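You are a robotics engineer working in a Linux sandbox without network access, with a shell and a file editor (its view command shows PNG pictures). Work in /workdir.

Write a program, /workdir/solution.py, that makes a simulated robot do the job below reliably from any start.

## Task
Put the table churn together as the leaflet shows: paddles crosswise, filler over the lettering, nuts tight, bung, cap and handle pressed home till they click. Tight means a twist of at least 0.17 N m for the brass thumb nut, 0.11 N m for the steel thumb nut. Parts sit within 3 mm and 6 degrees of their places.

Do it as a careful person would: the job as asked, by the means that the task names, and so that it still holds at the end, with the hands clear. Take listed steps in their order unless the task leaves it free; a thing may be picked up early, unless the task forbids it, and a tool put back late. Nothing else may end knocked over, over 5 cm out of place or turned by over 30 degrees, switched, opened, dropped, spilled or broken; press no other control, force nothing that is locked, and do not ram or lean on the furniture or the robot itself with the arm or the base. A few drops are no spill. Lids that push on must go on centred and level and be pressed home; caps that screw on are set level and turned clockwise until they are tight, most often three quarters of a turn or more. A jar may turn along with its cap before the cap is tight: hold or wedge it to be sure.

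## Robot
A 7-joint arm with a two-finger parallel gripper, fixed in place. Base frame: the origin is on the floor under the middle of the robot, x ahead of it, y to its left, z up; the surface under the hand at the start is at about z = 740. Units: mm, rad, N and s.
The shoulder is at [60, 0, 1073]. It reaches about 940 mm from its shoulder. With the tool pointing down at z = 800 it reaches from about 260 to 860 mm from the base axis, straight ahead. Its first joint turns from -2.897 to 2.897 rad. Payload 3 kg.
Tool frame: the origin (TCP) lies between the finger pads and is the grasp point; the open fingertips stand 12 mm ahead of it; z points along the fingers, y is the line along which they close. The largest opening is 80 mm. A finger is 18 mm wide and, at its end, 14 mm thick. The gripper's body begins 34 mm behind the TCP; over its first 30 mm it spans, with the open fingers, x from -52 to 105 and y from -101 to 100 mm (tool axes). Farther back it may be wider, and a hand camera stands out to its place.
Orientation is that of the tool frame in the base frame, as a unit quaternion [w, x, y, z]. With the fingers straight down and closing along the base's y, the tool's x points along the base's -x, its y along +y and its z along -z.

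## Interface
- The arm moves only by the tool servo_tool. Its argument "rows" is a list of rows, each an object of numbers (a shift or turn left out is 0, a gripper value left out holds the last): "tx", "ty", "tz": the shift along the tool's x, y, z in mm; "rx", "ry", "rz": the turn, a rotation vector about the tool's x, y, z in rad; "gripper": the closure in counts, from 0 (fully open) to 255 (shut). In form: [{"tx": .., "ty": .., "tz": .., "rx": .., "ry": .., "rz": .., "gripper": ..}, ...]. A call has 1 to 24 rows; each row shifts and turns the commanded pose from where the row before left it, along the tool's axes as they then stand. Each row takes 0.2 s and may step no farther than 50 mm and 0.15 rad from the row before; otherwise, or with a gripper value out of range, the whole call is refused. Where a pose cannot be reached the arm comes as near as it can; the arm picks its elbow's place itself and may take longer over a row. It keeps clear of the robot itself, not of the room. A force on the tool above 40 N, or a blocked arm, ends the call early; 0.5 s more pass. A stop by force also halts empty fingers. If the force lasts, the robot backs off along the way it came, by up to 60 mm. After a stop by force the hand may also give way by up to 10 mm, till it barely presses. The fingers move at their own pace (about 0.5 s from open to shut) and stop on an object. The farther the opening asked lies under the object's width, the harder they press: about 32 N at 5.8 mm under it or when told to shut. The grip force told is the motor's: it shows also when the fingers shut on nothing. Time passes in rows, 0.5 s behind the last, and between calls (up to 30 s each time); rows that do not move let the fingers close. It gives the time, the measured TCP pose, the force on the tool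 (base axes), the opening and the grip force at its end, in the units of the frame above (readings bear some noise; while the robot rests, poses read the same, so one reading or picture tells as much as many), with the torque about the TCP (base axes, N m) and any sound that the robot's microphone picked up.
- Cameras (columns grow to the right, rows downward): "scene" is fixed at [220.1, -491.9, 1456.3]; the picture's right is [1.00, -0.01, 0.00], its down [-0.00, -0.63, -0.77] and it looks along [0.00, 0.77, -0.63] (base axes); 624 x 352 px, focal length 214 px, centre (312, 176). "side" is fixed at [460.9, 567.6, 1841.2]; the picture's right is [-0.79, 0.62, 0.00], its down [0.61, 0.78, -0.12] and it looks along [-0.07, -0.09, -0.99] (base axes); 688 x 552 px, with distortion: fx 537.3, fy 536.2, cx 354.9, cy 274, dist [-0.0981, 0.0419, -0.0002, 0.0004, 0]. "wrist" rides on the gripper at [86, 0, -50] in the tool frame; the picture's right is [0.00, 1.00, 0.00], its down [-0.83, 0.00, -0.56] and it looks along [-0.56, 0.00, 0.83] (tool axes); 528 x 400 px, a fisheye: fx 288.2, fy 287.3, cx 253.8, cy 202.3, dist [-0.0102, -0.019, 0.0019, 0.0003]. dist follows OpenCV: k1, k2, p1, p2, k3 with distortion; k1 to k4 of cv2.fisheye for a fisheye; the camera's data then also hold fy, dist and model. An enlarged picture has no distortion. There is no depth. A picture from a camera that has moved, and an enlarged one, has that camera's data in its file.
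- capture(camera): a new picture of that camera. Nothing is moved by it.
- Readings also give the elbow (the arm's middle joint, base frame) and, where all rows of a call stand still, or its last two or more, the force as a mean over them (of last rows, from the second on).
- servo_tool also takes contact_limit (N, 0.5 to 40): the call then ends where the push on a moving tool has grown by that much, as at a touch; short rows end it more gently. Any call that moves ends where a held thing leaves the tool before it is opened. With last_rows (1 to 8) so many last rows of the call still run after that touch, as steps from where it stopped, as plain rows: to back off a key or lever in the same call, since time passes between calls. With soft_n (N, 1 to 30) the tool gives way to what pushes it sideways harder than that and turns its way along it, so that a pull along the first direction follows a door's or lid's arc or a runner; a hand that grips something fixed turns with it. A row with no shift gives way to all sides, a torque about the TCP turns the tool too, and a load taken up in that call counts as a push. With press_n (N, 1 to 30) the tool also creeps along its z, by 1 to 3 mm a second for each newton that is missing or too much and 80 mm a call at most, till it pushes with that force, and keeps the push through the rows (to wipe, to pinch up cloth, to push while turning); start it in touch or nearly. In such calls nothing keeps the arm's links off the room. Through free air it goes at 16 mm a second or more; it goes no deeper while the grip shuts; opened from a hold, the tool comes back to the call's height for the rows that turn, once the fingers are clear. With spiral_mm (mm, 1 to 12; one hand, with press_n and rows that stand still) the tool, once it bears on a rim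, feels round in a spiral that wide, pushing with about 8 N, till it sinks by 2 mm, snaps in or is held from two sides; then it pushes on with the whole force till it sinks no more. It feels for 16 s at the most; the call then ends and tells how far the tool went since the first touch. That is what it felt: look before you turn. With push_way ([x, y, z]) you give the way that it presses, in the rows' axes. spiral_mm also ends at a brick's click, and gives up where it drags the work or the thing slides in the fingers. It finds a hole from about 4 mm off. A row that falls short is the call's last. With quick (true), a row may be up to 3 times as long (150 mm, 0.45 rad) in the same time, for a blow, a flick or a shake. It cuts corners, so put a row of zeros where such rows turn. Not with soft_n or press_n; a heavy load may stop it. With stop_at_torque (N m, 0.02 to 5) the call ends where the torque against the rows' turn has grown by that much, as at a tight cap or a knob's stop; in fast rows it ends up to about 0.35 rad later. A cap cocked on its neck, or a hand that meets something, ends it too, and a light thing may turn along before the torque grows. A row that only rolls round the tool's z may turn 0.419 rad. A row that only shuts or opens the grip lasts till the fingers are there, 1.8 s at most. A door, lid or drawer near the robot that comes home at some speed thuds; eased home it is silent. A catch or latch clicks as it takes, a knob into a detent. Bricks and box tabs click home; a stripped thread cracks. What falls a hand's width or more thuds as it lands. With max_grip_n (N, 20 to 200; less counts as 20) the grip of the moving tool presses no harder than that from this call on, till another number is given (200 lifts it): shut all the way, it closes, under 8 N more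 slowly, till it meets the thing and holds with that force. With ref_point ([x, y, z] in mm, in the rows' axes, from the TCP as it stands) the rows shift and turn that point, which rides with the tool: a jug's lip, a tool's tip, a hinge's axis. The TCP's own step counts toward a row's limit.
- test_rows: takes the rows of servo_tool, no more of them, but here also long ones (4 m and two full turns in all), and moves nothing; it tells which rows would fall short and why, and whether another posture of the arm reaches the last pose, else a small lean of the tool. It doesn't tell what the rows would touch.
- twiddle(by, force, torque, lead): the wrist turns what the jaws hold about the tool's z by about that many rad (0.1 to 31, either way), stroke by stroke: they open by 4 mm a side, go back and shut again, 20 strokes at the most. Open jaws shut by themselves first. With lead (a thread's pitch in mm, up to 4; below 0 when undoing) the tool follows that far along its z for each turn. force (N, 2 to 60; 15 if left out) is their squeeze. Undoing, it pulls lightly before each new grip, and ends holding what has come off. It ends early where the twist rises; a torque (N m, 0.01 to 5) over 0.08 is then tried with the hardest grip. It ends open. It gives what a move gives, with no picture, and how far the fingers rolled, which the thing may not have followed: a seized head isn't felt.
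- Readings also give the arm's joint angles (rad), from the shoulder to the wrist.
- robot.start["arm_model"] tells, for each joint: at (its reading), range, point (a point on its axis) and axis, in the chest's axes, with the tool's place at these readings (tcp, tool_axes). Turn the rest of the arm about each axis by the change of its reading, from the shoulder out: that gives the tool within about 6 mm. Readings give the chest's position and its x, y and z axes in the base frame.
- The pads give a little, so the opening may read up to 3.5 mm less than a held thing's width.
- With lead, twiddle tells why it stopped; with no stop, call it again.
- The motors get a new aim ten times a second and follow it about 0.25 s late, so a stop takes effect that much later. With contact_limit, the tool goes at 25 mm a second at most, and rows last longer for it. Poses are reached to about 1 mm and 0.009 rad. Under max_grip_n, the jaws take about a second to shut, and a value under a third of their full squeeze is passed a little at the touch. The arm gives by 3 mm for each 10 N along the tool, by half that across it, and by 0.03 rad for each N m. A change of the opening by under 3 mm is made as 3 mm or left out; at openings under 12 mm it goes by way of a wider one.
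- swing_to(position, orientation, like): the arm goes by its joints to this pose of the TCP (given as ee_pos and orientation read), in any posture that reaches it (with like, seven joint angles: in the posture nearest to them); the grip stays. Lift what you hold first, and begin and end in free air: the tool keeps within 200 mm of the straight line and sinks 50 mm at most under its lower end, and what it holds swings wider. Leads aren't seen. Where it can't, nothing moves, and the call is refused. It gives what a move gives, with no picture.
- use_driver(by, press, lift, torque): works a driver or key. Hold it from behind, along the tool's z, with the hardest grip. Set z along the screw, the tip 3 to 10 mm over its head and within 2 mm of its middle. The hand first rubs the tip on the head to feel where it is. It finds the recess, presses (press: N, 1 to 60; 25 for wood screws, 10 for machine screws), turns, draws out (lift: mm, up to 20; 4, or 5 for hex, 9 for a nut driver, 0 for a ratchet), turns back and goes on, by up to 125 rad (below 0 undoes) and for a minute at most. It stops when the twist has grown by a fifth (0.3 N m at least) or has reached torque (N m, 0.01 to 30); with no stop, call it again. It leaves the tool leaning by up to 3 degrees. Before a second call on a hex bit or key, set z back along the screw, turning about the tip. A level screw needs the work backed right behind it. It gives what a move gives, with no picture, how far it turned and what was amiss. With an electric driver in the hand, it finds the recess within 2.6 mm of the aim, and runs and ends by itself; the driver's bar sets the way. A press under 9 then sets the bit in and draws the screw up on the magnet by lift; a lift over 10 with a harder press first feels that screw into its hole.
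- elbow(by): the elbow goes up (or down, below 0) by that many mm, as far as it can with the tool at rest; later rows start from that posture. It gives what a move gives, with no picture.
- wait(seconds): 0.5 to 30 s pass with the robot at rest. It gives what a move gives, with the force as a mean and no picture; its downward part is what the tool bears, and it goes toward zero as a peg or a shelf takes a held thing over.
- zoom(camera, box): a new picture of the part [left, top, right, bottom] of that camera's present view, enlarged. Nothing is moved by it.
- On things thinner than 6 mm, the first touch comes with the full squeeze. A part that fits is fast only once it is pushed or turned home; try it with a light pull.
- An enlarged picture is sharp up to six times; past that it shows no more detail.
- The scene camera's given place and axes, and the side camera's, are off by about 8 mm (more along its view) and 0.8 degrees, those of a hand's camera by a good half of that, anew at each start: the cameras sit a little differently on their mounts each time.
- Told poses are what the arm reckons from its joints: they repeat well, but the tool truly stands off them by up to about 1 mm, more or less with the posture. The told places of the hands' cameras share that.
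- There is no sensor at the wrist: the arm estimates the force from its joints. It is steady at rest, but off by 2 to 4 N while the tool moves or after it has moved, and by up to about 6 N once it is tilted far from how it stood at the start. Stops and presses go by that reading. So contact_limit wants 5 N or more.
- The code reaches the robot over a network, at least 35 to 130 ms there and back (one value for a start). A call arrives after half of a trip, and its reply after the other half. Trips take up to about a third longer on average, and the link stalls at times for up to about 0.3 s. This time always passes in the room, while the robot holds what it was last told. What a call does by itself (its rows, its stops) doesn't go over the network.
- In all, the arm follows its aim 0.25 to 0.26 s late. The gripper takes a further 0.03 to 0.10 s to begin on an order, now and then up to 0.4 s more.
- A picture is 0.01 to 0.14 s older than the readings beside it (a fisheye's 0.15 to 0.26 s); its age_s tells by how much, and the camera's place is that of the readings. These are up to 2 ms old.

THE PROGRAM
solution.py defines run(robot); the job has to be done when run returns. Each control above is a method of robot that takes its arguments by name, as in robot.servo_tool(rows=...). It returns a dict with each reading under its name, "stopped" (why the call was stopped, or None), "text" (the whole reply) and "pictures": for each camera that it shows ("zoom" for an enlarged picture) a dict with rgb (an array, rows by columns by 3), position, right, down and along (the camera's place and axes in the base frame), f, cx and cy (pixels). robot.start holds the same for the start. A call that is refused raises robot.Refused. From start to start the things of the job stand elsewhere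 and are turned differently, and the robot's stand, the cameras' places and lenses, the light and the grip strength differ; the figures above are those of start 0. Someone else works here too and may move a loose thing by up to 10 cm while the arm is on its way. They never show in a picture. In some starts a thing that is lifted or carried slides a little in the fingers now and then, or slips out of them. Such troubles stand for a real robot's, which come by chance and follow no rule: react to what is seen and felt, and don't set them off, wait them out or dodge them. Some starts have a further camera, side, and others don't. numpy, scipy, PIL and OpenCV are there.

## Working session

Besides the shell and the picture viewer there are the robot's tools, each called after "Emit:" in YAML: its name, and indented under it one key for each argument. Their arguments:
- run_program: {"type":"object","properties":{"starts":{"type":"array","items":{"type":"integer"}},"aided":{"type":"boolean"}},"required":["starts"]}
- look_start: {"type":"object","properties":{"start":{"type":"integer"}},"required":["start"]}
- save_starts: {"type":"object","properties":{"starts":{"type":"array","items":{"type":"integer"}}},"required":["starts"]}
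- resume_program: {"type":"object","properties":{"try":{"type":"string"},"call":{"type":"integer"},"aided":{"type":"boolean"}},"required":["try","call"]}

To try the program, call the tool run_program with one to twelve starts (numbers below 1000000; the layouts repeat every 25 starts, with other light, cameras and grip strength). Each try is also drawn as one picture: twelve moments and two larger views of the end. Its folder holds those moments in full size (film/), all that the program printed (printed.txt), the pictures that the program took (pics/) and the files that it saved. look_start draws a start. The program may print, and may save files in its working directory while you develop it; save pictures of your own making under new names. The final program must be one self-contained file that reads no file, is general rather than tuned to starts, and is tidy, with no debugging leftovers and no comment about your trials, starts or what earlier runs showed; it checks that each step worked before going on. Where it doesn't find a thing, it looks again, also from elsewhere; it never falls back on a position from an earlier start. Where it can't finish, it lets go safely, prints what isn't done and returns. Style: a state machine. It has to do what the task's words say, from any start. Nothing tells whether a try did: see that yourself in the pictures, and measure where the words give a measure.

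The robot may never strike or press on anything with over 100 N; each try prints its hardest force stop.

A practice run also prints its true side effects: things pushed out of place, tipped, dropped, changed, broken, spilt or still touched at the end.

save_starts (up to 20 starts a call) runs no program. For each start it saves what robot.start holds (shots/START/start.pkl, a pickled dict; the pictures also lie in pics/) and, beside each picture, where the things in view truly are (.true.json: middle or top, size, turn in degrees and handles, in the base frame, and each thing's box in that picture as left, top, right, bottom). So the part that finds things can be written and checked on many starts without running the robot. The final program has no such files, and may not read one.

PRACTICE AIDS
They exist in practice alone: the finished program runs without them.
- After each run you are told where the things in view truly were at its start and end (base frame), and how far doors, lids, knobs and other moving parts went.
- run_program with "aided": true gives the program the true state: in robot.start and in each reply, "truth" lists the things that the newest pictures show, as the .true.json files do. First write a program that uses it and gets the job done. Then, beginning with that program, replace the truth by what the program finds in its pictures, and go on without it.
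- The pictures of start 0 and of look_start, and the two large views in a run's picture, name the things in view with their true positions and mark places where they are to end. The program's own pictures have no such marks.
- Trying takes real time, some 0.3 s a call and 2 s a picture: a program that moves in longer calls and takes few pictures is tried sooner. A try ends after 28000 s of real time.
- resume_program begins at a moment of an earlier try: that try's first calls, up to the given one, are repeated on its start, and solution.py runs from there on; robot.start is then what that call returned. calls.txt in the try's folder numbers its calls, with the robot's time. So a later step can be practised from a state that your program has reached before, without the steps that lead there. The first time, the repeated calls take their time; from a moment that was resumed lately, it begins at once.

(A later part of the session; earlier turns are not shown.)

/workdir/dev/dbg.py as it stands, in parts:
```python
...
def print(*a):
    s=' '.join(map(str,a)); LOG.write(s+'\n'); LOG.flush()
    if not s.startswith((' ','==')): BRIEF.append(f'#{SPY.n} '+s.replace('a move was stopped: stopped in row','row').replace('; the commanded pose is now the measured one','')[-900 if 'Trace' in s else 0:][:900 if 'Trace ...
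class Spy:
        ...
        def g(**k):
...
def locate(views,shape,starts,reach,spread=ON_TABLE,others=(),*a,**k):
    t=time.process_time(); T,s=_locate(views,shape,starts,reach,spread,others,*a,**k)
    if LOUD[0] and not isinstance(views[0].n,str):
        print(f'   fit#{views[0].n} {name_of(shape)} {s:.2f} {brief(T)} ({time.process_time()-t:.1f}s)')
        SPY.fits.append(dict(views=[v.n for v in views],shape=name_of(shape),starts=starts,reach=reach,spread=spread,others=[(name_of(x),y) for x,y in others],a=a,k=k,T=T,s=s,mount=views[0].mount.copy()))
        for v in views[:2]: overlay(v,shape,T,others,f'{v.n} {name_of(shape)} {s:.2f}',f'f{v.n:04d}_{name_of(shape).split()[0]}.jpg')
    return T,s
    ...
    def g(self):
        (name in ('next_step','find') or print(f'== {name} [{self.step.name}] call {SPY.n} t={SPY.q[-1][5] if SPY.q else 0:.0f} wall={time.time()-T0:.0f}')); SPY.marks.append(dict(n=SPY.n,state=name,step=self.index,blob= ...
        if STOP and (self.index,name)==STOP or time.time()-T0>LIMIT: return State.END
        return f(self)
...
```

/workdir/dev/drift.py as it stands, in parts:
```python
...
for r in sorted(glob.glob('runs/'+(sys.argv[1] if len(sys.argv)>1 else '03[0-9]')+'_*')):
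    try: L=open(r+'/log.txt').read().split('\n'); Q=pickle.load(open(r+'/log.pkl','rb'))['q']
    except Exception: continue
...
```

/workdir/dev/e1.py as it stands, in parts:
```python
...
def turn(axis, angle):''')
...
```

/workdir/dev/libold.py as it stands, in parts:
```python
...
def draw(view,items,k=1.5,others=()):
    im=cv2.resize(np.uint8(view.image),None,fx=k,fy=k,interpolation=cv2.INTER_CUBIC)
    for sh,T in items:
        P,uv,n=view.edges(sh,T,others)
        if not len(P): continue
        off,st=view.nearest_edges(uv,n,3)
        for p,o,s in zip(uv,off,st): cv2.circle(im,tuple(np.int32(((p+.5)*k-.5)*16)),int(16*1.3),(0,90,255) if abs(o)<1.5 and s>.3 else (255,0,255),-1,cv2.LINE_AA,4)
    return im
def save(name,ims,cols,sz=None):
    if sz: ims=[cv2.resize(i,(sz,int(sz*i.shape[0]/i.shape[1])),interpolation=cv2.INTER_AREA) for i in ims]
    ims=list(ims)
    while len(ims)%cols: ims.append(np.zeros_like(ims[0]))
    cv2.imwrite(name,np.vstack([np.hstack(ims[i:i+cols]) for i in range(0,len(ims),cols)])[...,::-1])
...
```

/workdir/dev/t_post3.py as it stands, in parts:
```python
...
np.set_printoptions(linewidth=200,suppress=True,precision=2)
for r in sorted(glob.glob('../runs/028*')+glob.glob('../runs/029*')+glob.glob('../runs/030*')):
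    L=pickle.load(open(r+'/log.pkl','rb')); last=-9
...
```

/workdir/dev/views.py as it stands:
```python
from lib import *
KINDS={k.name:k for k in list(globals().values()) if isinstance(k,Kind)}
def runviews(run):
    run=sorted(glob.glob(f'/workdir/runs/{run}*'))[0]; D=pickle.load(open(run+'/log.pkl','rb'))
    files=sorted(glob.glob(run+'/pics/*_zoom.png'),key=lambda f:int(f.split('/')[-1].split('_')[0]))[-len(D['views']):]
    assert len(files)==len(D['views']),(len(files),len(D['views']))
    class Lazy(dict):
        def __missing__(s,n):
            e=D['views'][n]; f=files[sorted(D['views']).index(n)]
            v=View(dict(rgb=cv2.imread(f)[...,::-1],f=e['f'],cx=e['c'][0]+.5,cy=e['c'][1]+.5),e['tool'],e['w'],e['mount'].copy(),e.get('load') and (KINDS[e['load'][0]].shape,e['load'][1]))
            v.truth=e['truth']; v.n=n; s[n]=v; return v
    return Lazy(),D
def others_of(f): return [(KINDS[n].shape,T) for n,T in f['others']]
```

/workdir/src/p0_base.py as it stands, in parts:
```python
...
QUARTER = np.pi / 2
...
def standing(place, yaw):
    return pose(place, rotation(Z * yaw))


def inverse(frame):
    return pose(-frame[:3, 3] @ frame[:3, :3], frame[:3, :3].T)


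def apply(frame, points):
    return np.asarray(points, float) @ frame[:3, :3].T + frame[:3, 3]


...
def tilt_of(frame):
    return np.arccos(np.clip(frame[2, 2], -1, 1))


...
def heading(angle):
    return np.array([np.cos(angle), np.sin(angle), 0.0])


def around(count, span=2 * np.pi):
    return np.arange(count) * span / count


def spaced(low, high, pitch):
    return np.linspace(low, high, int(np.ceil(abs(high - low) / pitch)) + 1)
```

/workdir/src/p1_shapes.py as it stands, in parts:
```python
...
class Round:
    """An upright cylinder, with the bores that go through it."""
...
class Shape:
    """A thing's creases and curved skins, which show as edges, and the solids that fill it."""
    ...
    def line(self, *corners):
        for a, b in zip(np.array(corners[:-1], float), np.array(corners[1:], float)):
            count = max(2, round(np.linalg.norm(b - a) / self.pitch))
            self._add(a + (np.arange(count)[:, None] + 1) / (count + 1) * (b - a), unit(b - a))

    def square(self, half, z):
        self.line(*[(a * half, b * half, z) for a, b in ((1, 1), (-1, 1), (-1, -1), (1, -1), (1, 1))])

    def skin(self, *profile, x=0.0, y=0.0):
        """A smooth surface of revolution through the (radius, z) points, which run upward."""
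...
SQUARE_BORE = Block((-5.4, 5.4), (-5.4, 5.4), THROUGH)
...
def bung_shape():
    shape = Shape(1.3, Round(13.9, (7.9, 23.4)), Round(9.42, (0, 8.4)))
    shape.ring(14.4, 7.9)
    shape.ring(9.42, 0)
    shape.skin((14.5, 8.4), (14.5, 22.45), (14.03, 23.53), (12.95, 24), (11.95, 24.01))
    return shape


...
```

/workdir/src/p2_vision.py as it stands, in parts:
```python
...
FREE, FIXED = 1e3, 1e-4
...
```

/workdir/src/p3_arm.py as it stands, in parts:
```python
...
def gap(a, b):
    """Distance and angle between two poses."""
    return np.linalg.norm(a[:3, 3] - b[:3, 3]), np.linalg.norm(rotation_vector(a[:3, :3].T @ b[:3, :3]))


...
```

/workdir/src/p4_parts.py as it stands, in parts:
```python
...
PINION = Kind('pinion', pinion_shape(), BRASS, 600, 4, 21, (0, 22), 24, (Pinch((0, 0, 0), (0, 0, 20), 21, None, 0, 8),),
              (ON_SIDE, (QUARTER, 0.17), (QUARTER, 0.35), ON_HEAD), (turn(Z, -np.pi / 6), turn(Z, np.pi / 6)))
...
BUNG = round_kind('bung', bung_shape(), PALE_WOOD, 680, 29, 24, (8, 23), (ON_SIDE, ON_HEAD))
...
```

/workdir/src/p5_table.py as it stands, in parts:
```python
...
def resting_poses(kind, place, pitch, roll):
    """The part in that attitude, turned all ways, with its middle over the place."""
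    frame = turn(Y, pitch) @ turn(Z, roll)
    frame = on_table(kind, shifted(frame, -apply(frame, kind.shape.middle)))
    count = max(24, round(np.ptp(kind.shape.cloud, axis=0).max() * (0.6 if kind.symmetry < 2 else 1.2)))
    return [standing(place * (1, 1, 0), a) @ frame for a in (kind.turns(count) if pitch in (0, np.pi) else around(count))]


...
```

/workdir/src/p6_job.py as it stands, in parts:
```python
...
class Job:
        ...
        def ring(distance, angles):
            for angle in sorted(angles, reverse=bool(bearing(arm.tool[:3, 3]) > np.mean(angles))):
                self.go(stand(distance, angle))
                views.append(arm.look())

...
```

```bash
cd /workdir/dev; cat falls.py; grep -H "slipped" ../runs/0[23]*/log.txt | sed 's/..\/runs\///; s/\/log.txt//' | cut -c1-90; for r in 41 43 44 46 47; do echo == $r; grep -v "hardest press" ../runs/036_start$r/log.txt | grep -E "dropped from|^[a-zA-Z]|patch#" | awk '/dropped from/{f=1} f' | cut -c1-170 | head -24; done
```

```text
from real import *
rng=np.random.default_rng(int(sys.argv[2]) if len(sys.argv)>2 else 0)
for i,step in enumerate(STEPS):
    for att in step.kind.falls:
        J=load(sys.argv[1]); J.index=i
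        for J.index in range(i):
            p=[t for t in J.things if t.kind is J.step.kind and not t.mounted][0]; p.frame=J.seats()[0]; p.mounted=True
        J.index=i; J.part=p=[t for t in J.things if t.kind is step.kind and not t.mounted][0]
        sp=J.free_spots(); R=resting_poses(p.kind,sp[rng.integers(len(sp))],*att); p.frame=R[rng.integers(len(R))]; out=[]; t=time.time()
        for k in range(5):
            g=J.direct_grasp(p.frame)
            if g: out.append(f'ok {tilt_of(g.tool@DOWN):.1f}'); break
            r=J.plan_restaging()
            if not r: out.append('FAIL'); break
            g,F=r
            tool=F@inverse(p.frame)@g.tool; ln=lambda t:np.degrees(np.arcsin(-t[2,0])).round()
            out.append(f'w{g.width} {ln(g.tool):.0f}>{ln(tool):.0f} t{tilt_of(F):.2f}'); p.frame=settled(p.kind,F)
        print(step.name,np.round(att,2),out,f'{time.time()-t:.0f}s',flush=True)
032_start12:first paddle: the part has slipped out of the fingers
032_start14:second brass nut: the part has slipped out of the fingers
034_start30:second brass nut: the part has slipped out of the fingers
035_start34:handle: the part has slipped out of the fingers
035_start34:handle: the part has slipped out of the fingers
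035_start45:pinion: the part has slipped out of the fingers
036_start42:second brass nut: the part has slipped out of the fingers
036_start46:collar: the part has slipped out of the fingers
036_start47:second paddle: the part has slipped out of the fingers
== 41
   dropped from [325. 494. 843.] lean -0.10
bung: DROP
   patch#438 A=1232 [316. 608.] ('filler bung', 3) [0.15 0.27 0.07] bung=0.57/t1.6 0.5s
bung: the part is not where it was seen
   patch#484 A=1208 [317. 608.] ('filler bung', 3) [ 0.15  0.28 -0.05] bung=0.57/t1.6 0.4s
bung: the part is not where it was seen
   patch#532 A=1368 [317. 607.] ('filler bung', 3) [ 0.16  0.3  -0.04] bung=0.57/t1.6 0.4s
bung: the part is not where it was seen
   patch#580 A=1244 [316. 608.] ('filler bung', 3) [ 0.16  0.29 -0.05] bung=0.56/t1.6 0.4s
bung: the part is not where it was seen
   patch#626 A=1256 [317. 607.] ('filler bung', 2) [ 0.16  0.29 -0.03] bung=0.57/t1.6 0.4s
bung: the part is not where it was seen
   patch#673 A=1324 [317. 607.] ('filler bung', 2) [ 0.16  0.29 -0.04] bung=0.56/t1.6 0.4s
bung: the part is not where it was seen
   patch#719 A=1272 [316. 608.] ('filler bung', 3) [ 0.15  0.3  -0.05] bung=0.55/t1.6 0.4s
bung: the part is not where it was seen
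   patch#765 A=1220 [317. 607.] ('filler bung', 2) [ 0.15  0.27 -0.09] bung=0.55/t1.6 0.4s
bung: the part is not where it was seen
   patch#812 A=1348 [318. 607.] ('filler bung', 3) [ 0.16  0.28 -0.05] bung=0.57/t1.6 0.4s
bung: the part is not where it was seen
   patch#859 A=1308 [317. 608.] ('filler bung', 3) [ 0.16  0.28 -0.15] bung=0.53/t1.6 0.4s
bung: the part is not where it was seen
Not done: bung, pinion, cap, wheel, steel nut, handle.
== 43
   dropped from [533. 572. 889.] lean 0.02
bung: DROP
   patch#486 A=1584 [556. 420.] ('filler bung', 14) [ 0.22  0.33 -0.37] bung=0.50/t1.6 0.4s
   dropped from [280. 431. 927.] lean -0.02
pinion: DROP
   patch#605 A=852 [222. 510.] ('churn pinion', 1) [ 0.24  0.61 -0.53] pinion=0.56/t0.0 1.4s
   dropped from [659.  28. 936.] lean 0.15
cap: DROP
   patch#704 A=1108 [593. 607.] ('spindle holder', 179) [ 0.56  0.05 -1.2 ] cap=0.28/t1.6 0.4s
   patch#706 A=1036 [864. 313.] ('crank wheel', 272) [ 0.23  0.47 -0.42] cap=0.41/t1.5 0.4s
cap: there is no way to take the part and mount it
   patch#747 A=1080 [594. 604.] ('spindle holder', 177) [ 0.52  0.06 -1.15] cap=0.30/t1.5 0.4s
   patch#750 A=1264 [865. 314.] ('crank wheel', 273) [ 0.22  0.47 -0.43] cap=0.42/t1.5 0.4s
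cap: there is no way to take the part and mount it
   patch#794 A=932 [592. 605.] ('spindle holder', 177) [ 0.41  0.05 -1.22] cap=0.34/t1.6 0.4s
   patch#797 A=1252 [866. 315.] ('crank wheel', 274) [ 0.23  0.48 -0.51] cap=0.42/t1.5 0.4s
cap: there is no way to take the part and mount it
   patch#840 A=1136 [593. 606.] ('spindle holder', 178) [ 0.53  0.07 -1.13] cap=0.29/t1.6 0.4s
   patch#842 A=1224 [864. 315.] ('crank wheel', 273) [ 0.23  0.47 -0.55] cap=0.43/t1.5 0.4s
cap: there is no way to take the part and mount it
   patch#886 A=1016 [592. 604.] ('spindle holder', 176) [ 0.43  0.09 -1.19] cap=0.35/t1.6 0.4s
   patch#888 A=1032 [865. 313.] ('crank wheel', 272) [0.02 0.01 0.04] cap=0.39/t1.6 0.4s
cap: there is no way to take the part and mount it
   patch#928 A=1156 [594. 604.] ('spindle holder', 177) [ 0.67  0.1  -1.15] cap=0.25/t1.6 0.5s
== 44
   dropped from [414. 296. 843.] lean -0.16
bung: DROP
   patch#437 A=1268 [488. 346.] ('filler bung', 5) [ 0.19  0.35 -0.37] bung=0.33/t1.5 0.4s
   patch#440 A=792 [567. 679.] ('churn pinion', 192) [0.01 0.01 0.06] bung=0.23/t1.6 0.4s
   patch#443 A=1212 [487. 346.] ('filler bung', 5) [ 0.15  0.3  -0.2 ] bung=0.33/t0.0 0.4s
   patch#446 A=5480 [858. 441.] ('churn pinion', 210) [ 0.38  0.27 -0.98] bung=0.44/t1.6 0.8s
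bung: there is no way to take the part and mount it
   patch#484 A=1316 [489. 347.] ('filler bung', 6) [ 0.16  0.31 -0.22] bung=0.32/t0.0 0.4s
   patch#487 A=1052 [567. 675.] ('churn pinion', 188) [ 0.04  0.02 -0.07] bung=0.30/t1.5 0.4s
   patch#490 A=1172 [488. 346.] ('filler bung', 5) [ 0.19  0.34 -0.42] bung=0.30/t1.5 0.4s
   patch#493 A=1044 [856. 402.] ('churn pinion', 224) [ 0.03  0.04 -0.2 ] bung=0.23/t1.5 0.4s
bung: not found: bung
   patch#536 A=1156 [487. 345.] ('filler bung', 4) [ 0.15  0.3  -0.16] bung=0.33/t0.0 0.4s
   patch#540 A=1124 [570. 680.] ('churn pinion', 191) [ 0.08  0.14 -0.15] bung=0.28/t1.6 0.4s
   patch#543 A=1104 [487. 345.] ('filler bung', 4) [ 0.15  0.3  -0.12] bung=0.34/t0.0 0.4s
   patch#546 A=1272 [860. 408.] ('churn pinion', 225) [0.02 0.03 0.04] bung=0.24/t1.6 0.4s
bung: not found: bung
   patch#587 A=1308 [488. 347.] ('filler bung', 6) [ 0.15  0.3  -0.17] bung=0.33/t0.0 0.4s
   patch#590 A=780 [567. 678.] ('churn pinion', 191) [0.01 0.01 0.07] bung=0.27/t1.6 0.4s
   patch#593 A=1248 [488. 346.] ('filler bung', 5) [ 0.15  0.31 -0.2 ] bung=0.31/t0.0 0.4s
   patch#596 A=1148 [859. 407.] ('churn pinion', 224) [0.02 0.03 0.  ] bung=0.24/t1.5 0.4s
bung: not found: bung
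   patch#634 A=1364 [490. 347.] ('filler bung', 6) [ 0.15  0.3  -0.16] bung=0.31/t0.0 0.4s
   patch#637 A=216 [647. 529.] ('churn pinion', 22) [ 0.26  0.7  -0.63] bung=0.12/t1.5 0.3s
== 46
   dropped from [635. 315. 902.] lean -0.38
bung: DROP
   patch#491 A=1136 [568. 691.] ('churn pinion', 88) [0.01 0.   0.14] bung=0.28/t1.5 0.4s
   patch#494 A=204 [764. 438.] ('filler bung', 11) [ 0.14  0.29 -0.09] bung=0.26/t1.6 0.3s
   patch#497 A=748 [843. 398.] ('filler bung', 86) [0.   0.01 0.06] bung=0.33/t1.6 0.3s
bung: not found: bung
   patch#535 A=1240 [569. 693.] ('churn pinion', 90) [ 0.01 -0.    0.06] bung=0.27/t1.5 0.3s
   patch#537 A=408 [766. 435.] ('filler bung', 12) [ 0.15  0.27 -0.05] bung=0.26/t1.5 0.3s
   patch#540 A=860 [844. 402.] ('filler bung', 85) [0.01 0.01 0.07] bung=0.38/t1.6 0.3s
bung: there is no way to take the part and mount it
   patch#581 A=756 [564. 691.] ('churn pinion', 86) [ 0.1   0.14 -0.06] bung=0.28/t1.6 0.3s
   patch#583 A=296 [764. 438.] ('filler bung', 11) [ 0.15  0.28 -0.12] bung=0.28/t1.6 0.3s
   patch#586 A=936 [844. 401.] ('filler bung', 85) [0.   0.01 0.05] bung=0.39/t1.6 0.3s
bung: there is no way to take the part and mount it
   patch#629 A=976 [566. 689.] ('churn pinion', 86) [-0.06  0.14 -0.18] bung=0.29/t1.5 0.4s
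   patch#631 A=232 [763. 437.] ('filler bung', 12) [ 0.14  0.28 -0.11] bung=0.27/t0.0 0.4s
   patch#634 A=648 [846. 397.] ('filler bung', 90) [0.01 0.01 0.15] bung=0.37/t1.6 0.4s
bung: there is no way to take the part and mount it
   patch#676 A=1248 [567. 691.] ('churn pinion', 88) [0.01 0.02 0.04] bung=0.27/t1.5 0.4s
   patch#678 A=400 [763. 440.] ('filler bung', 9) [ 0.15  0.29 -0.01] bung=0.30/t0.0 0.3s
   patch#681 A=1060 [844. 403.] ('filler bung', 85) [0.01 0.01 0.05] bung=0.41/t1.6 0.4s
bung: there is no way to take the part and mount it
   patch#723 A=848 [564. 686.] ('churn pinion', 82) [-0.04  0.13 -0.21] bung=0.27/t1.5 0.4s
   patch#725 A=432 [763. 439.] ('filler bung', 11) [ 0.14  0.28 -0.1 ] bung=0.28/t0.0 0.4s
== 47
   dropped from [609. 130. 896.] lean -0.25
bung: DROP
   patch#492 A=1124 [781. 218.] ('filler bung', 3) [ 0.19  0.31 -0.24] bung=0.64/t3.1 0.4s
   dropped from [305. 547. 918.] lean -0.36
pinion: DROP
   patch#634 A=1064 [337. 792.] ('churn pinion', 3) [ 0.24  0.64 -0.6 ] pinion=0.60/t1.6 1.5s
pinion: the part is not where it was seen
   patch#674 A=1100 [337. 792.] ('churn pinion', 3) [ 0.25  0.64 -0.54] pinion=0.59/t1.6 1.5s
pinion: the part is not where it was seen
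   patch#719 A=1068 [336. 792.] ('churn pinion', 4) [ 0.25  0.67 -0.66] pinion=0.58/t1.6 1.6s
pinion: the part is not where it was seen
   patch#765 A=1068 [336. 792.] ('churn pinion', 4) [ 0.25  0.64 -0.58] pinion=0.59/t1.6 1.6s
pinion: the part is not where it was seen
   patch#807 A=1116 [336. 791.] ('churn pinion', 4) [ 0.25  0.65 -0.59] pinion=0.60/t1.6 1.6s
pinion: the part is not where it was seen
   patch#849 A=1060 [336. 792.] ('churn pinion', 3) [ 0.25  0.65 -0.63] pinion=0.59/t1.6 1.9s
pinion: the part is not where it was seen
   patch#893 A=1032 [336. 792.] ('churn pinion', 3) [ 0.25  0.64 -0.48] pinion=0.60/t1.6 1.9s
pinion: the part is not where it was seen
   patch#932 A=1140 [337. 791.] ('churn pinion', 3) [ 0.25  0.65 -0.57] pinion=0.59/t1.6 1.8s
pinion: the part is not where it was seen
   patch#975 A=1020 [337. 793.] ('churn pinion', 3) [ 0.24  0.64 -0.64] pinion=0.59/t1.6 2.0s
pinion: the part is not where it was seen
   patch#1022 A=1060 [336. 791.] ('churn pinion', 4) [ 0.24  0.65 -0.58] pinion=0.60/t1.6 1.8s
```

```bash
cd /workdir; ls runs/036_start41/ | grep -E "04(3[6-9]|4[0-9])"; ls runs/036_start47 | grep -E "06(3[3-9]|4[0-9])"; grep -v hardest runs/036_start41/log.txt | grep -A8 "patch#438" | cut -c1-150;  grep -v hardest runs/036_start47/log.txt | grep -A10 "patch#634" | cut -c1-150; cat mont.py
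```

```text
f0442_bung.jpg
f0446_bung.jpg
map0438.png
p0438.jpg
f0638_pinion.jpg
f0641_pinion.jpg
map0634.png
p0634.jpg
   patch#438 A=1232 [316. 608.] ('filler bung', 3) [0.15 0.27 0.07] bung=0.57/t1.6 0.5s
== restage [bung] call 438 t=1043 wall=1175
   #439 servo_tool  [134] p=[333.8, 553.4, 1043.5] F=[1.2, -1.8, -0.8] M=[0.14, -0.05, -0.07] w=37.5  
   fit#442 bung 0.23 [316.3  619.11 754.38] yaw -92.7 tilt 91.0 (0.2s)
bung: the part is not where it was seen
== recover [bung] call 446 t=1059 wall=1186
   #447 wait {'seconds': 1.5}  p=[315.9, 590.4, 802.4] F=[-0.6, -6.3, 1.9] M=[0.59, -0.27, 0.02] w=37.5  
   #448 servo_tool  [134] p=[315.9, 590.5, 802.4] F=[-0.7, -6.3, 1.7] M=[0.61, -0.28, 0.02] w=37.5  
== survey [bung] call 449 t=1066 wall=1190
   patch#634 A=1064 [337. 792.] ('churn pinion', 3) [ 0.24  0.64 -0.6 ] pinion=0.60/t1.6 1.5s
== restage [pinion] call 634 t=1425 wall=1534
   #635 servo_tool  [159] p=[389.9, 678.1, 1014.5] F=[-0.4, -1.3, -0.3] M=[0.23, -0.04, 0.1] w=29.8  
   fit#638 pinion 0.36 [336.2  783.33 749.9 ] yaw 112.9 tilt 90.4 (0.2s)
   fit#638 pinion 0.31 [336.21 783.45 749.75] yaw 82.6 tilt 90.4 (0.1s)
   fit#638 pinion 0.32 [336.3  783.61 749.49] yaw 142.9 tilt 90.2 (0.0s)
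pinion: the part is not where it was seen
== recover [pinion] call 641 t=1440 wall=1545
   #642 wait {'seconds': 1.5}  p=[336.3, 783.3, 799.8] F=[-0.7, -0.8, 1.2] M=[0.0, -0.07, 0.12] w=29.8  
   #643 servo_tool  [159] p=[336.3, 783.3, 799.8] F=[-0.7, -0.9, 1.2] M=[0.0, -0.07, 0.11] w=29.8  
== survey [pinion] call 644 t=1447 wall=1549
import sys
from PIL import Image, ImageDraw
out=sys.argv[1]; cols=int(sys.argv[2]); sz=int(sys.argv[3]); fs=sys.argv[4:]
rows=(len(fs)+cols-1)//cols
o=Image.new('RGB',(cols*sz,rows*sz))
for i,f in enumerate(fs):
    im=Image.open(f).convert('RGB'); k=sz/max(im.size); im=im.resize((int(im.size[0]*k),int(im.size[1]*k)),Image.LANCZOS)
    ImageDraw.Draw(im).text((3,3),f.split('/')[-1][:-4],fill=(255,255,0))
    o.paste(im,((i%cols)*sz,(i//cols)*sz))
o.save(out)
```

```bash
cd /workdir/runs; python3 ../mont.py ../pics/m.png 4 380 036_start41/p0438.jpg 036_start41/f0442_bung.jpg 036_start41/f0446_bung.jpg 036_start44/p0437.jpg 036_start47/p0634.jpg 036_start47/f0638_pinion.jpg 036_start47/f0641_pinion.jpg 036_start46/p0494.jpg
```

```text
(no output)
```

View /workdir/pics/m.png

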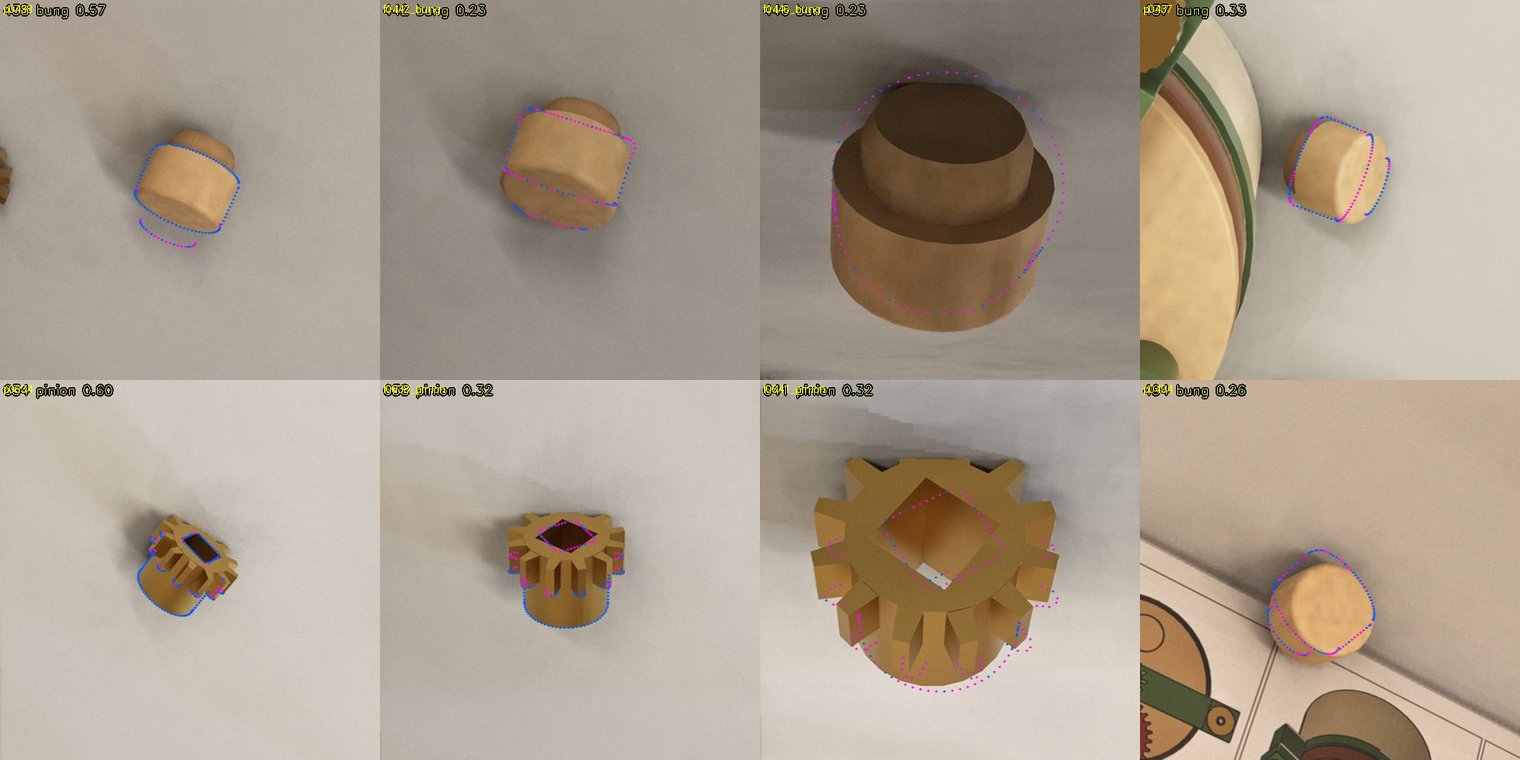

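```bash
cd /workdir/dev; cat > t_ly.py <<'E'
from views import *
def pinion2(tips=True):
    shape = Shape(1.0, Round(10.5, (0, 20), bores=(SQUARE_BORE,)), Round(11.5, (0, 7.9), bores=(SQUARE_BORE,)))
    shape.ring(10.5, 20); shape.square(5.4, 20); shape.square(5.4, 0); shape.skin((10.5, 9), (10.5, 19.5))
    for angle in around(12) + np.pi / 12:
        for z in (0,8):
            shape.line(*apply(turn(Z, angle), [(11.5, -1.5, z), (14.4, -0.95, z), (14.4, 0.95, z), (11.5, 1.5, z)]))
    return shape
V,D=runviews('036_start47'); ims=[]
f=[f for f in D['fits'] if f['views'][0]==638][0]; vs=[V[n] for n in f['views']]; print(f['views'],[t for t in vs[0].truth if 'pinion' in t['name']])
for sh in (PINION.shape,pinion2()):
    R=[]
    for pitch in (QUARTER,QUARTER+.14,QUARTER+.28):
        for roll in (0,.26,.52,.79,1.05,1.31):
            st=resting_poses(PINION,apply(f['T'],sh.middle),pitch,roll); st=sorted(st,key=lambda s:-s[:3,2]@f['T'][:3,2])[:3]
            T,s=locate(vs,sh,st,7,(FREE,FREE,2,.1,.1,.3)); R.append((s,pitch,roll,T))
    R.sort(key=lambda r:-r[0])
    for s,p,r,T in R[:4]: print(round(s,2),round(p,2),r,T[:3,3].round(1),np.degrees(tilt_of(T)).round(1),np.degrees(np.arctan2(T[2,1],-T[2,0])).round(1),apply(T,sh.cloud)[:,2].min().round(1))
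    ims+=[draw(v,[(sh,R[0][3])],1) for v in vs]
V,D=runviews('036_start41')
f=[f for f in D['fits'] if f['views'][0]==442][0]; vs=[V[n] for n in f['views']]
def bung2():
    shape=bung_shape(); shape.skin((9.42,0),(11,7.4)); return shape
for sh in (BUNG.shape,bung2()):
    T,s=locate(vs,sh,resting_poses(BUNG,apply(f['T'],sh.middle),.98,0),10,(FREE,FREE,2,.1,.1,.3)); print(round(s,2),T[:3,3].round(1),np.degrees(tilt_of(T)).round(1),apply(T,sh.cloud)[:,2].min().round(1))
    ims+=[draw(v,[(sh,T)],1) for v in vs]
save('../pics/m.png',ims,4,400)
E
python3 t_ly.py
```

```text
[638, 641] [{'name': 'churn pinion', 'centre': [339.0, 794.0, 751.0], 'size': [20.0, 20.0, 20.0], 'yaw': 172.0, 'tilt': 90, 'foot_top_z': [736.0, 765.0]}]
0.33 1.57 0.52 [336.1 782.4 751.2] 90.6 30.5 739.6
0.28 1.57 1.05 [335.7 782.6 750.7] 89.8 60.5 739.3
0.28 1.57 0 [335.7 782.6 750.9] 90.0 0.8 739.4
0.27 1.71 0.52 [335.6 782.2 752. ] 93.6 31.3 740.0
0.31 1.57 0.52 [336.  782.3 751.5] 90.7 31.0 739.9
0.26 1.57 0 [335.7 782.3 751.5] 91.0 1.0 739.9
0.24 1.57 1.05 [335.6 782.1 751.7] 91.0 60.8 740.0
0.23 1.57 0.79 [335.3 782.7 750.9] 90.1 46.5 739.4
0.56 [315.  594.3 747.3] 55.9 739.5
0.54 [315.  594.2 747.3] 55.9 739.5
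```

View /workdir/pics/m.png

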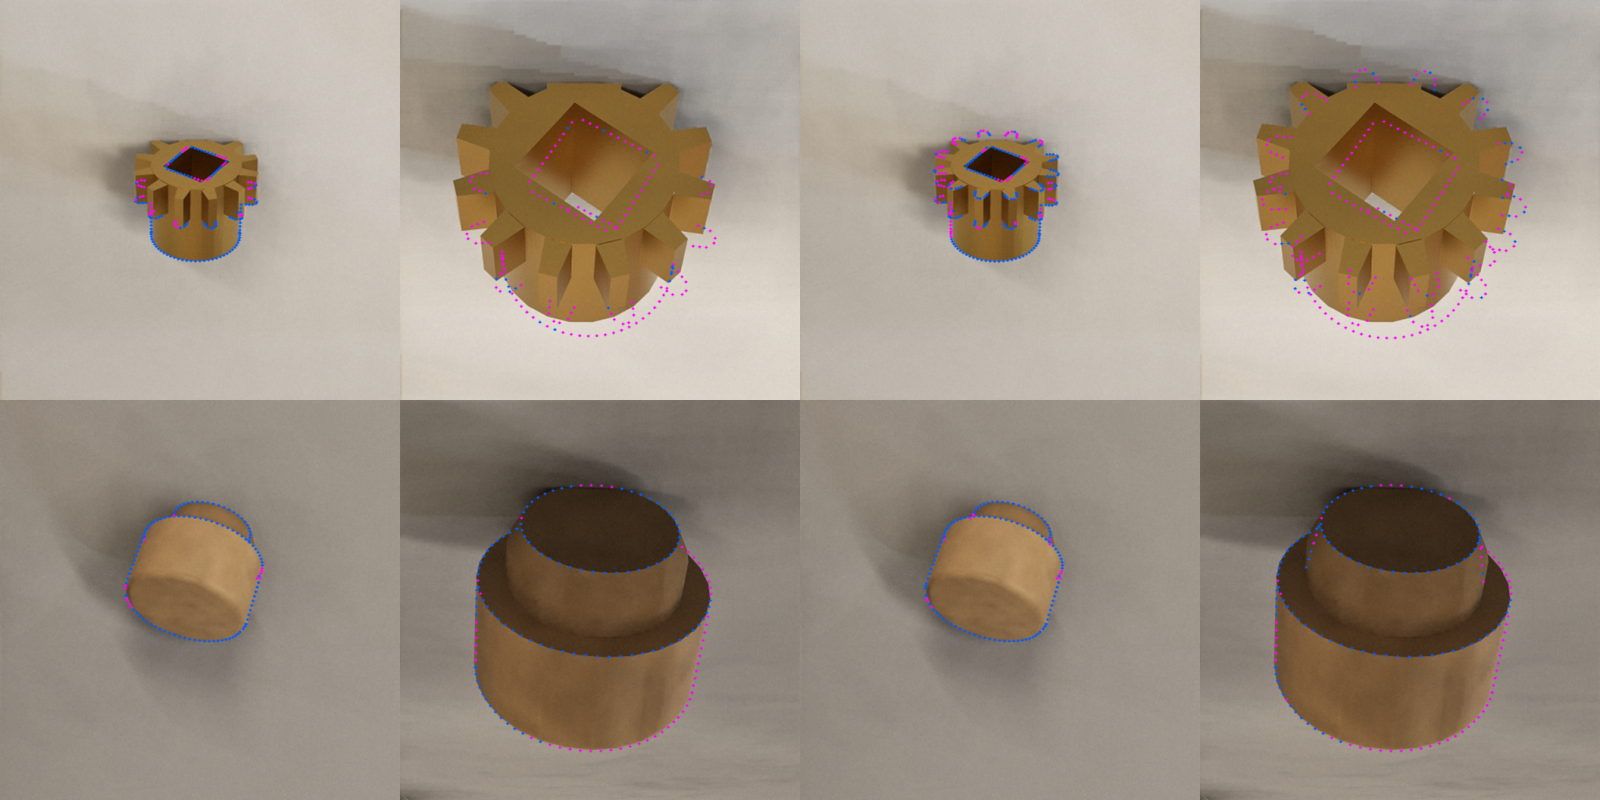

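```bash
cd /workdir/dev; cat > t_seq.py <<'E'
from views import *
for r in sorted(glob.glob('/workdir/runs/03[0-6]*')):
    try: V,D=runviews(r.split('/')[-1])
    except Exception as e: continue
    seen=set(); n=0
    for f in D['fits']:
        if len(f['views'])==2 and f['reach']==7.0 and f['shape'] in KINDS and tilt_of(f['starts'][0])>.5 and f['views'][0] not in seen and n<4:
            seen.add(f['views'][0]); n+=1; k=KINDS[f['shape']]; vs=[V[i] for i in f['views']]; o=others_of(f)
            joint=max(g['s'] for g in D['fits'] if g['views']==f['views'])
            out=[]
            T=f['starts'][len(f['starts'])//2]
            for v in vs:
                mid=standing(apply(T,k.shape.middle),0); st=[mid@turn(Z,a)@inverse(mid)@T for a in (spaced(-.28,.28,.04) if f['spread'][5]>FIXED else [0])]
                T2,s=locate([v],k.shape,st,7,f['spread'],o)
                rv=[locate([v],k.shape,[T2@c],4,f['spread'],o,count=2) for c in k.likeness]
                out.append(f"{s:.2f} riv {[round(x[1],2) for x in rv]} d={np.linalg.norm(apply(T2,k.shape.middle)-apply(T,k.shape.middle)):.1f} a={gap(T,T2)[1]:.2f}"); T=max([(T2,s),*rv],key=lambda x:x[1])[0]
            tr=[t for t in vs[0].truth if np.linalg.norm(np.array(t['centre'])-apply(T,k.shape.middle))<15]
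            print(r[-11:],f['views'],k.name,f't{tilt_of(T):.2f} joint {joint:.2f}',out,[(t.get('tilt'),(np.array(t['centre'])-apply(T,k.shape.middle)).round(1).tolist()) for t in tr],flush=True)
E
python3 t_seq.py 2>&1 | sed 's/np.float64//g' | cut -c1-220
```

```text
034_start25 [647, 650] handle t1.46 joint 0.66 ['0.66 riv [] d=1.8 a=0.05', '0.75 riv [] d=2.2 a=0.03'] [(83, [0.6, 0.0, 0.5])]
034_start25 [667, 669] handle t1.46 joint 0.61 ['0.65 riv [] d=0.6 a=0.02', '0.64 riv [] d=0.9 a=0.01'] [(83, [0.0, 0.8, 0.7])]
034_start26 [735, 738] handle t1.46 joint 0.66 ['0.76 riv [] d=2.4 a=0.05', '0.74 riv [] d=0.7 a=0.02'] [(83, [1.1, -1.4, 1.1])]
034_start28 [618, 622] handle t1.42 joint 0.60 ['0.60 riv [] d=2.0 a=0.02', '0.69 riv [] d=1.3 a=0.08'] [(83, [-0.8, -0.5, 1.5])]
034_start29 [599, 602] handle t1.44 joint 0.58 ['0.61 riv [] d=1.0 a=0.04', '0.65 riv [] d=1.1 a=0.06'] [(83, [-0.6, -1.5, 1.2])]
034_start30 [462, 465] brass nut t3.14 joint 0.43 ['0.51 riv [(0.52)] d=0.8 a=0.00', '0.57 riv [(0.65)] d=1.0 a=0.00'] []
034_start30 [473, 476] brass nut t3.14 joint 0.60 ['0.54 riv [(0.54)] d=0.5 a=0.00', '0.70 riv [(0.26)] d=0.9 a=0.00'] []
034_start30 [494, 497] brass nut t1.57 joint 0.58 ['0.63 riv [(0.33)] d=2.7 a=0.02', '0.58 riv [(0.25)] d=0.9 a=0.00'] [(90, [1.0, -0.4, 0.4])]
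034_start30 [827, 830] handle t1.46 joint 0.50 ['0.64 riv [] d=2.4 a=0.03', '0.77 riv [] d=0.6 a=0.01'] [(83, [1.3, -0.8, 0.4])]
034_start39 [665, 668] handle t1.41 joint 0.45 ['0.58 riv [] d=3.2 a=0.04', '0.48 riv [] d=5.2 a=0.23'] [(83, [-3.5, -6.7, 4.1])]
035_start31 [660, 663] handle t1.46 joint 0.60 ['0.68 riv [] d=4.9 a=0.08', '0.74 riv [] d=0.9 a=0.06'] [(83, [1.5, -0.6, 0.8])]
035_start32 [676, 679] handle t1.45 joint 0.60 ['0.63 riv [] d=1.8 a=0.05', '0.69 riv [] d=1.6 a=0.03'] [(83, [-1.1, -1.2, 2.1])]
035_start32 [695, 699] handle t1.38 joint 0.59 ['0.64 riv [] d=3.8 a=0.06', '0.64 riv [] d=1.7 a=0.12'] [(83, [-2.0, -1.8, 1.8])]
035_start34 [647, 650] handle t1.48 joint 0.65 ['0.74 riv [] d=1.2 a=0.03', '0.76 riv [] d=0.7 a=0.01'] [(83, [0.6, 0.7, 1.3])]
035_start34 [694, 697] handle t1.45 joint 0.70 ['0.77 riv [] d=0.4 a=0.05', '0.75 riv [] d=0.5 a=0.01'] [(83, [0.9, -0.0, 1.5])]
035_start34 [745, 748] handle t1.49 joint 0.52 ['0.74 riv [] d=0.9 a=0.03', '0.73 riv [] d=1.2 a=0.02'] [(83, [-0.9, 1.1, 0.6])]
035_start40 [697, 700] handle t1.44 joint 0.53 ['0.68 riv [] d=3.5 a=0.03', '0.65 riv [] d=1.6 a=0.03'] [(83, [-0.1, -0.0, 1.7])]
035_start45 [716, 719] handle t1.47 joint 0.65 ['0.63 riv [] d=2.2 a=0.04', '0.70 riv [] d=0.4 a=0.04'] [(83, [1.1, 0.5, 1.3])]
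035_start45 [735, 739] handle t1.45 joint 0.58 ['0.68 riv [] d=1.9 a=0.02', '0.70 riv [] d=0.8 a=0.00'] [(83, [1.7, 0.6, 0.2])]
035_start64 [634, 637] handle t1.40 joint 0.50 ['0.66 riv [] d=3.8 a=0.03', '0.51 riv [] d=4.9 a=0.13'] [(83, [-1.1, -6.4, 4.0])]
036_start41 [442, 446] bung t1.62 joint 0.23 ['0.26 riv [] d=4.3 a=0.07', '0.35 riv [] d=4.0 a=0.06'] [(55, [-0.6, -6.3, 0.2])]
036_start41 [488, 493] bung t1.65 joint 0.22 ['0.25 riv [] d=4.5 a=0.09', '0.33 riv [] d=4.2 a=0.09'] [(55, [-1.2, -6.3, -1.2])]
036_start41 [536, 541] bung t1.57 joint 0.22 ['0.24 riv [] d=3.7 a=0.14', '0.35 riv [] d=1.2 a=0.03'] [(55, [-0.8, -4.3, 0.1])]
036_start41 [584, 587] bung t1.58 joint 0.24 ['0.23 riv [] d=3.7 a=0.10', '0.34 riv [] d=1.7 a=0.03'] [(55, [-0.8, -4.5, -0.2])]
036_start42 [627, 630] bung t1.61 joint 0.52 ['0.69 riv [] d=0.7 a=0.02', '0.73 riv [] d=1.2 a=0.01'] [(91, [0.1, -1.2, -0.5])]
036_start42 [751, 754] pinion t1.57 joint 0.30 ['0.44 riv [(0.37), (0.37)] d=2.3 a=0.01', '0.35 riv [(0.3), (0.29)] d=2.0 a=0.01'] [(90, [1.5, 1.6, 0.4])]
036_start42 [898, 901] pinion t1.57 joint 0.33 ['0.46 riv [(0.27), (0.27)] d=1.5 a=0.02', '0.39 riv [(0.18), (0.17)] d=1.6 a=0.01'] [(90, [1.2, 0.9, 0.5])]
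036_start42 [1181, 1184] pinion t1.57 joint 0.29 ['0.44 riv [(0.37), (0.37)] d=1.3 a=0.01', '0.35 riv [(0.31), (0.31)] d=2.5 a=0.01'] [(90, [1.6, 1.9, 0.5])]
036_start43 [506, 510] bung t1.61 joint 0.49 ['0.67 riv [] d=2.1 a=0.00', '0.75 riv [] d=0.8 a=0.01'] [(91, [0.6, 0.0, -0.2])]
036_start47 [496, 499] bung t3.14 joint 0.64 ['0.67 riv [] d=1.0 a=0.00', '0.72 riv [] d=0.3 a=0.00'] [(180, [0.7, 0.1, -0.1])]
036_start47 [520, 524] bung t1.59 joint 0.51 ['0.69 riv [] d=2.3 a=0.03', '0.74 riv [] d=1.2 a=0.01'] [(91, [0.4, 1.0, 0.2])]
036_start47 [638, 641] pinion t1.58 joint 0.36 ['0.56 riv [(0.46), (0.47)] d=0.7 a=0.03', '0.43 riv [(0.39), (0.38)] d=1.4 a=0.00'] [(90, [0.6, 1.7, 1.8])]
036_start47 [678, 681] pinion t1.58 joint 0.37 ['0.56 riv [(0.46), (0.48)] d=0.6 a=0.03', '0.42 riv [(0.39), (0.38)] d=1.5 a=0.00'] [(90, [0.9, 1.7, 1.5])]
```

```bash
cd /workdir/dev; cat > t_pin.py <<'E'
from views import *
def pinion2(zs=(0,8),r=1.2,flank=False,teeth=True):
    shape = Shape(1.0, Round(10.5, (0, 20), bores=(SQUARE_BORE,)), Round(11.5, (0, 7.9), bores=(SQUARE_BORE,)))
    shape.ring(10.5, 20); shape.square(5.4, 20); shape.square(5.4, 0); shape.skin((10.5, 9), (10.5, 19.5))
    for angle in around(12) + np.pi / 12:
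        for z in zs:
            shape.line(*apply(turn(Z, angle), [(11.5, -1.5, z), (14.4, -0.95, z), (14.4, 0.95, z), (11.5, 1.5, z)]))
        if flank:
            for y in (-.95,.95): shape.line(*apply(turn(Z, angle), [(14.4, y, 0), (14.4, y, 8)]))
        if teeth: shape.solids+=(Round(r,(0,8),*(12.9*heading(angle))[:2]),)
    return shape
SH=dict(old=PINION.shape,t8=pinion2((8,)),both=pinion2(),fl=pinion2(flank=True),t8fl=pinion2((8,),flank=True))
print(list(SH))
for r in ['036_start42','036_start47','035_start45','035_start31','034_start26']:
    V,D=runviews(r); seen=set(); n=0
    for f in D['fits']:
        if f['shape']=='pinion' and f['views'][0] not in seen and n<5:
            seen.add(f['views'][0]); n+=1; vs=[V[i] for i in f['views']]; o=others_of(f); out=[]
            for sh in SH.values():
                T,s=locate(vs,sh,f['starts'],f['reach'],f['spread'],o,*f['a'],**f['k'])
                rv=max(locate(vs,sh,[T@c],min(4,f['reach']),f['spread'],o,count=2)[1] for c in PINION.likeness)
                t=f'{s:.2f}({rv:.2f})'
                if tilt_of(T)>.5: t+=f'>{locate(vs[-1:],sh,[T],2.5,f["spread"],o)[1]:.2f}'
                out.append(t)
            print(r[-11:],f['views'],f'{f["reach"]} t{tilt_of(T):.1f} z{T[2,3]:.0f}',*out,flush=True)
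E
python3 t_pin.py
```

```text
['old', 't8', 'both', 'fl', 't8fl']
036_start42 [679] 7.0 t0.0 z740 0.58(0.54) 0.58(0.54) 0.55(0.51) 0.57(0.55) 0.59(0.57)
036_start42 [751, 754] 7.0 t1.6 z752 0.30(0.25)>0.35 0.33(0.27)>0.42 0.28(0.25)>0.45 0.29(0.29)>0.44 0.31(0.29)>0.35
036_start42 [898, 901] 7.0 t1.6 z752 0.33(0.22)>0.39 0.36(0.21)>0.24 0.27(0.20)>0.21 0.23(0.18)>0.19 0.27(0.20)>0.33
036_start42 [1181, 1184] 7.0 t1.6 z752 0.29(0.25)>0.16 0.30(0.25)>0.20 0.28(0.25)>0.19 0.29(0.28)>0.20 0.31(0.28)>0.18
036_start47 [572] 7.0 t0.0 z739 0.71(0.66) 0.71(0.66) 0.65(0.61) 0.66(0.63) 0.69(0.66)
036_start47 [578] 5.0 t0.0 z771 0.73(0.66) 0.73(0.66) 0.70(0.65) 0.68(0.65) 0.71(0.68)
036_start47 [588] 7.0 t0.0 z739 0.66(0.64) 0.66(0.64) 0.63(0.61) 0.62(0.61) 0.65(0.63)
036_start47 [638, 641] 7.0 t1.6 z749 0.36(0.32)>0.43 0.43(0.38)>0.51 0.41(0.39)>0.54 0.38(0.37)>0.58 0.39(0.36)>0.60
036_start47 [678, 681] 7.0 t1.6 z750 0.37(0.33)>0.42 0.42(0.38)>0.51 0.40(0.38)>0.53 0.38(0.36)>0.58 0.37(0.35)>0.60
035_start45 [432] 7.0 t0.0 z740 0.61(0.57) 0.61(0.57) 0.58(0.54) 0.57(0.55) 0.59(0.57)
035_start45 [483] 7.0 t0.0 z740 0.62(0.58) 0.62(0.58) 0.57(0.54) 0.56(0.54) 0.59(0.57)
035_start45 [492] 5.0 t0.0 z918 0.61(0.54) 0.61(0.54) 0.59(0.54) 0.62(0.58) 0.64(0.60)
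035_start45 [507, 509] 3 t0.0 z862 0.66(0.65) 0.66(0.65) 0.59(0.58) 0.57(0.57) 0.60(0.60)
035_start31 [465] 7.0 t0.0 z740 0.65(0.60) 0.65(0.60) 0.61(0.57) 0.61(0.59) 0.64(0.61)
035_start31 [475] 5.0 t0.0 z919 0.64(0.55) 0.64(0.55) 0.62(0.56) 0.62(0.58) 0.66(0.61)
035_start31 [493, 496] 3 t0.0 z862 0.73(0.68) 0.73(0.68) 0.72(0.67) 0.64(0.62) 0.65(0.62)
034_start26 [480] 7.0 t0.0 z740 0.68(0.65) 0.68(0.65) 0.64(0.62) 0.64(0.63) 0.66(0.65)
034_start26 [489] 5.0 t0.0 z919 0.62(0.57) 0.62(0.57) 0.62(0.59) 0.65(0.63) 0.68(0.65)
034_start26 [504, 506] 3 t0.0 z861 0.67(0.64) 0.67(0.64) 0.67(0.64) 0.58(0.57) 0.58(0.57)
```

```bash
cd /workdir/dev; cat > t_pin2.py <<'E'
exec(open('t_pin.py').read().split('print(list')[0])
V,D=runviews('036_start42'); ims=[]
for n in (751,898,1181):
    f=[f for f in D['fits'] if f['views'][0]==n][0]; vs=[V[i] for i in f['views']]; o=others_of(f); sh=SH['t8']
    T,s=locate(vs,sh,f['starts'],f['reach'],f['spread'],o); ims+=[draw(v,[(sh,T)],1,o) for v in vs]
    R=[locate(vs[-1:],sh,[T@turn(Z,a)],5,f['spread'],o) for a in spaced(0,QUARTER,.087)]
    print(n,s,[round(r[1],2) for r in R]); T2,s=max(R,key=lambda r:r[1]); print((T2[:3,3]-T[:3,3]).round(1),T2[:3,3].round(1),[t['centre'] for t in vs[0].truth if 'pinion' in t['name']],apply(T2,sh.middle).round(1))
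    ims.append(draw(vs[-1],[(sh,T2)],1,o))
save('../pics/m.png',ims,3,420)
E
python3 t_pin2.py | sed 's/np.float64//g'
```

```text
751 0.3289317250109231 [(0.42), (0.44), (0.44), (0.27), (0.21), (0.2), (0.34), (0.26), (0.18), (0.16), (0.18), (0.2), (0.36), (0.36), (0.18), (0.18), (0.18), (0.2), (0.41), (0.41)]
[-0.5 -2.3 -0.3] [703.2 562.1 750.4] [[709.0, 572.0, 751.0]] [707.8 571.  750.4]
898 0.3607007572453521 [(0.44), (0.41), (0.21), (0.21), (0.25), (0.33), (0.23), (0.17), (0.17), (0.18), (0.17), (0.34), (0.27), (0.16), (0.16), (0.18), (0.22), (0.41), (0.43), (0.44)]
[ 0.2 -1.1 -1.2] [703.2 562.2 750.6] [[709.0, 572.0, 751.0]] [707.8 571.1 750.6]
1181 0.30415664663118125 [(0.42), (0.42), (0.42), (0.24), (0.18), (0.19), (0.35), (0.33), (0.18), (0.18), (0.18), (0.17), (0.35), (0.36), (0.17), (0.19), (0.18), (0.17), (0.42), (0.43)]
[ 0.3 -1.7 -1.4] [703.  561.4 750.5] [[709.0, 572.0, 751.0]] [707.6 570.4 750.5]
```

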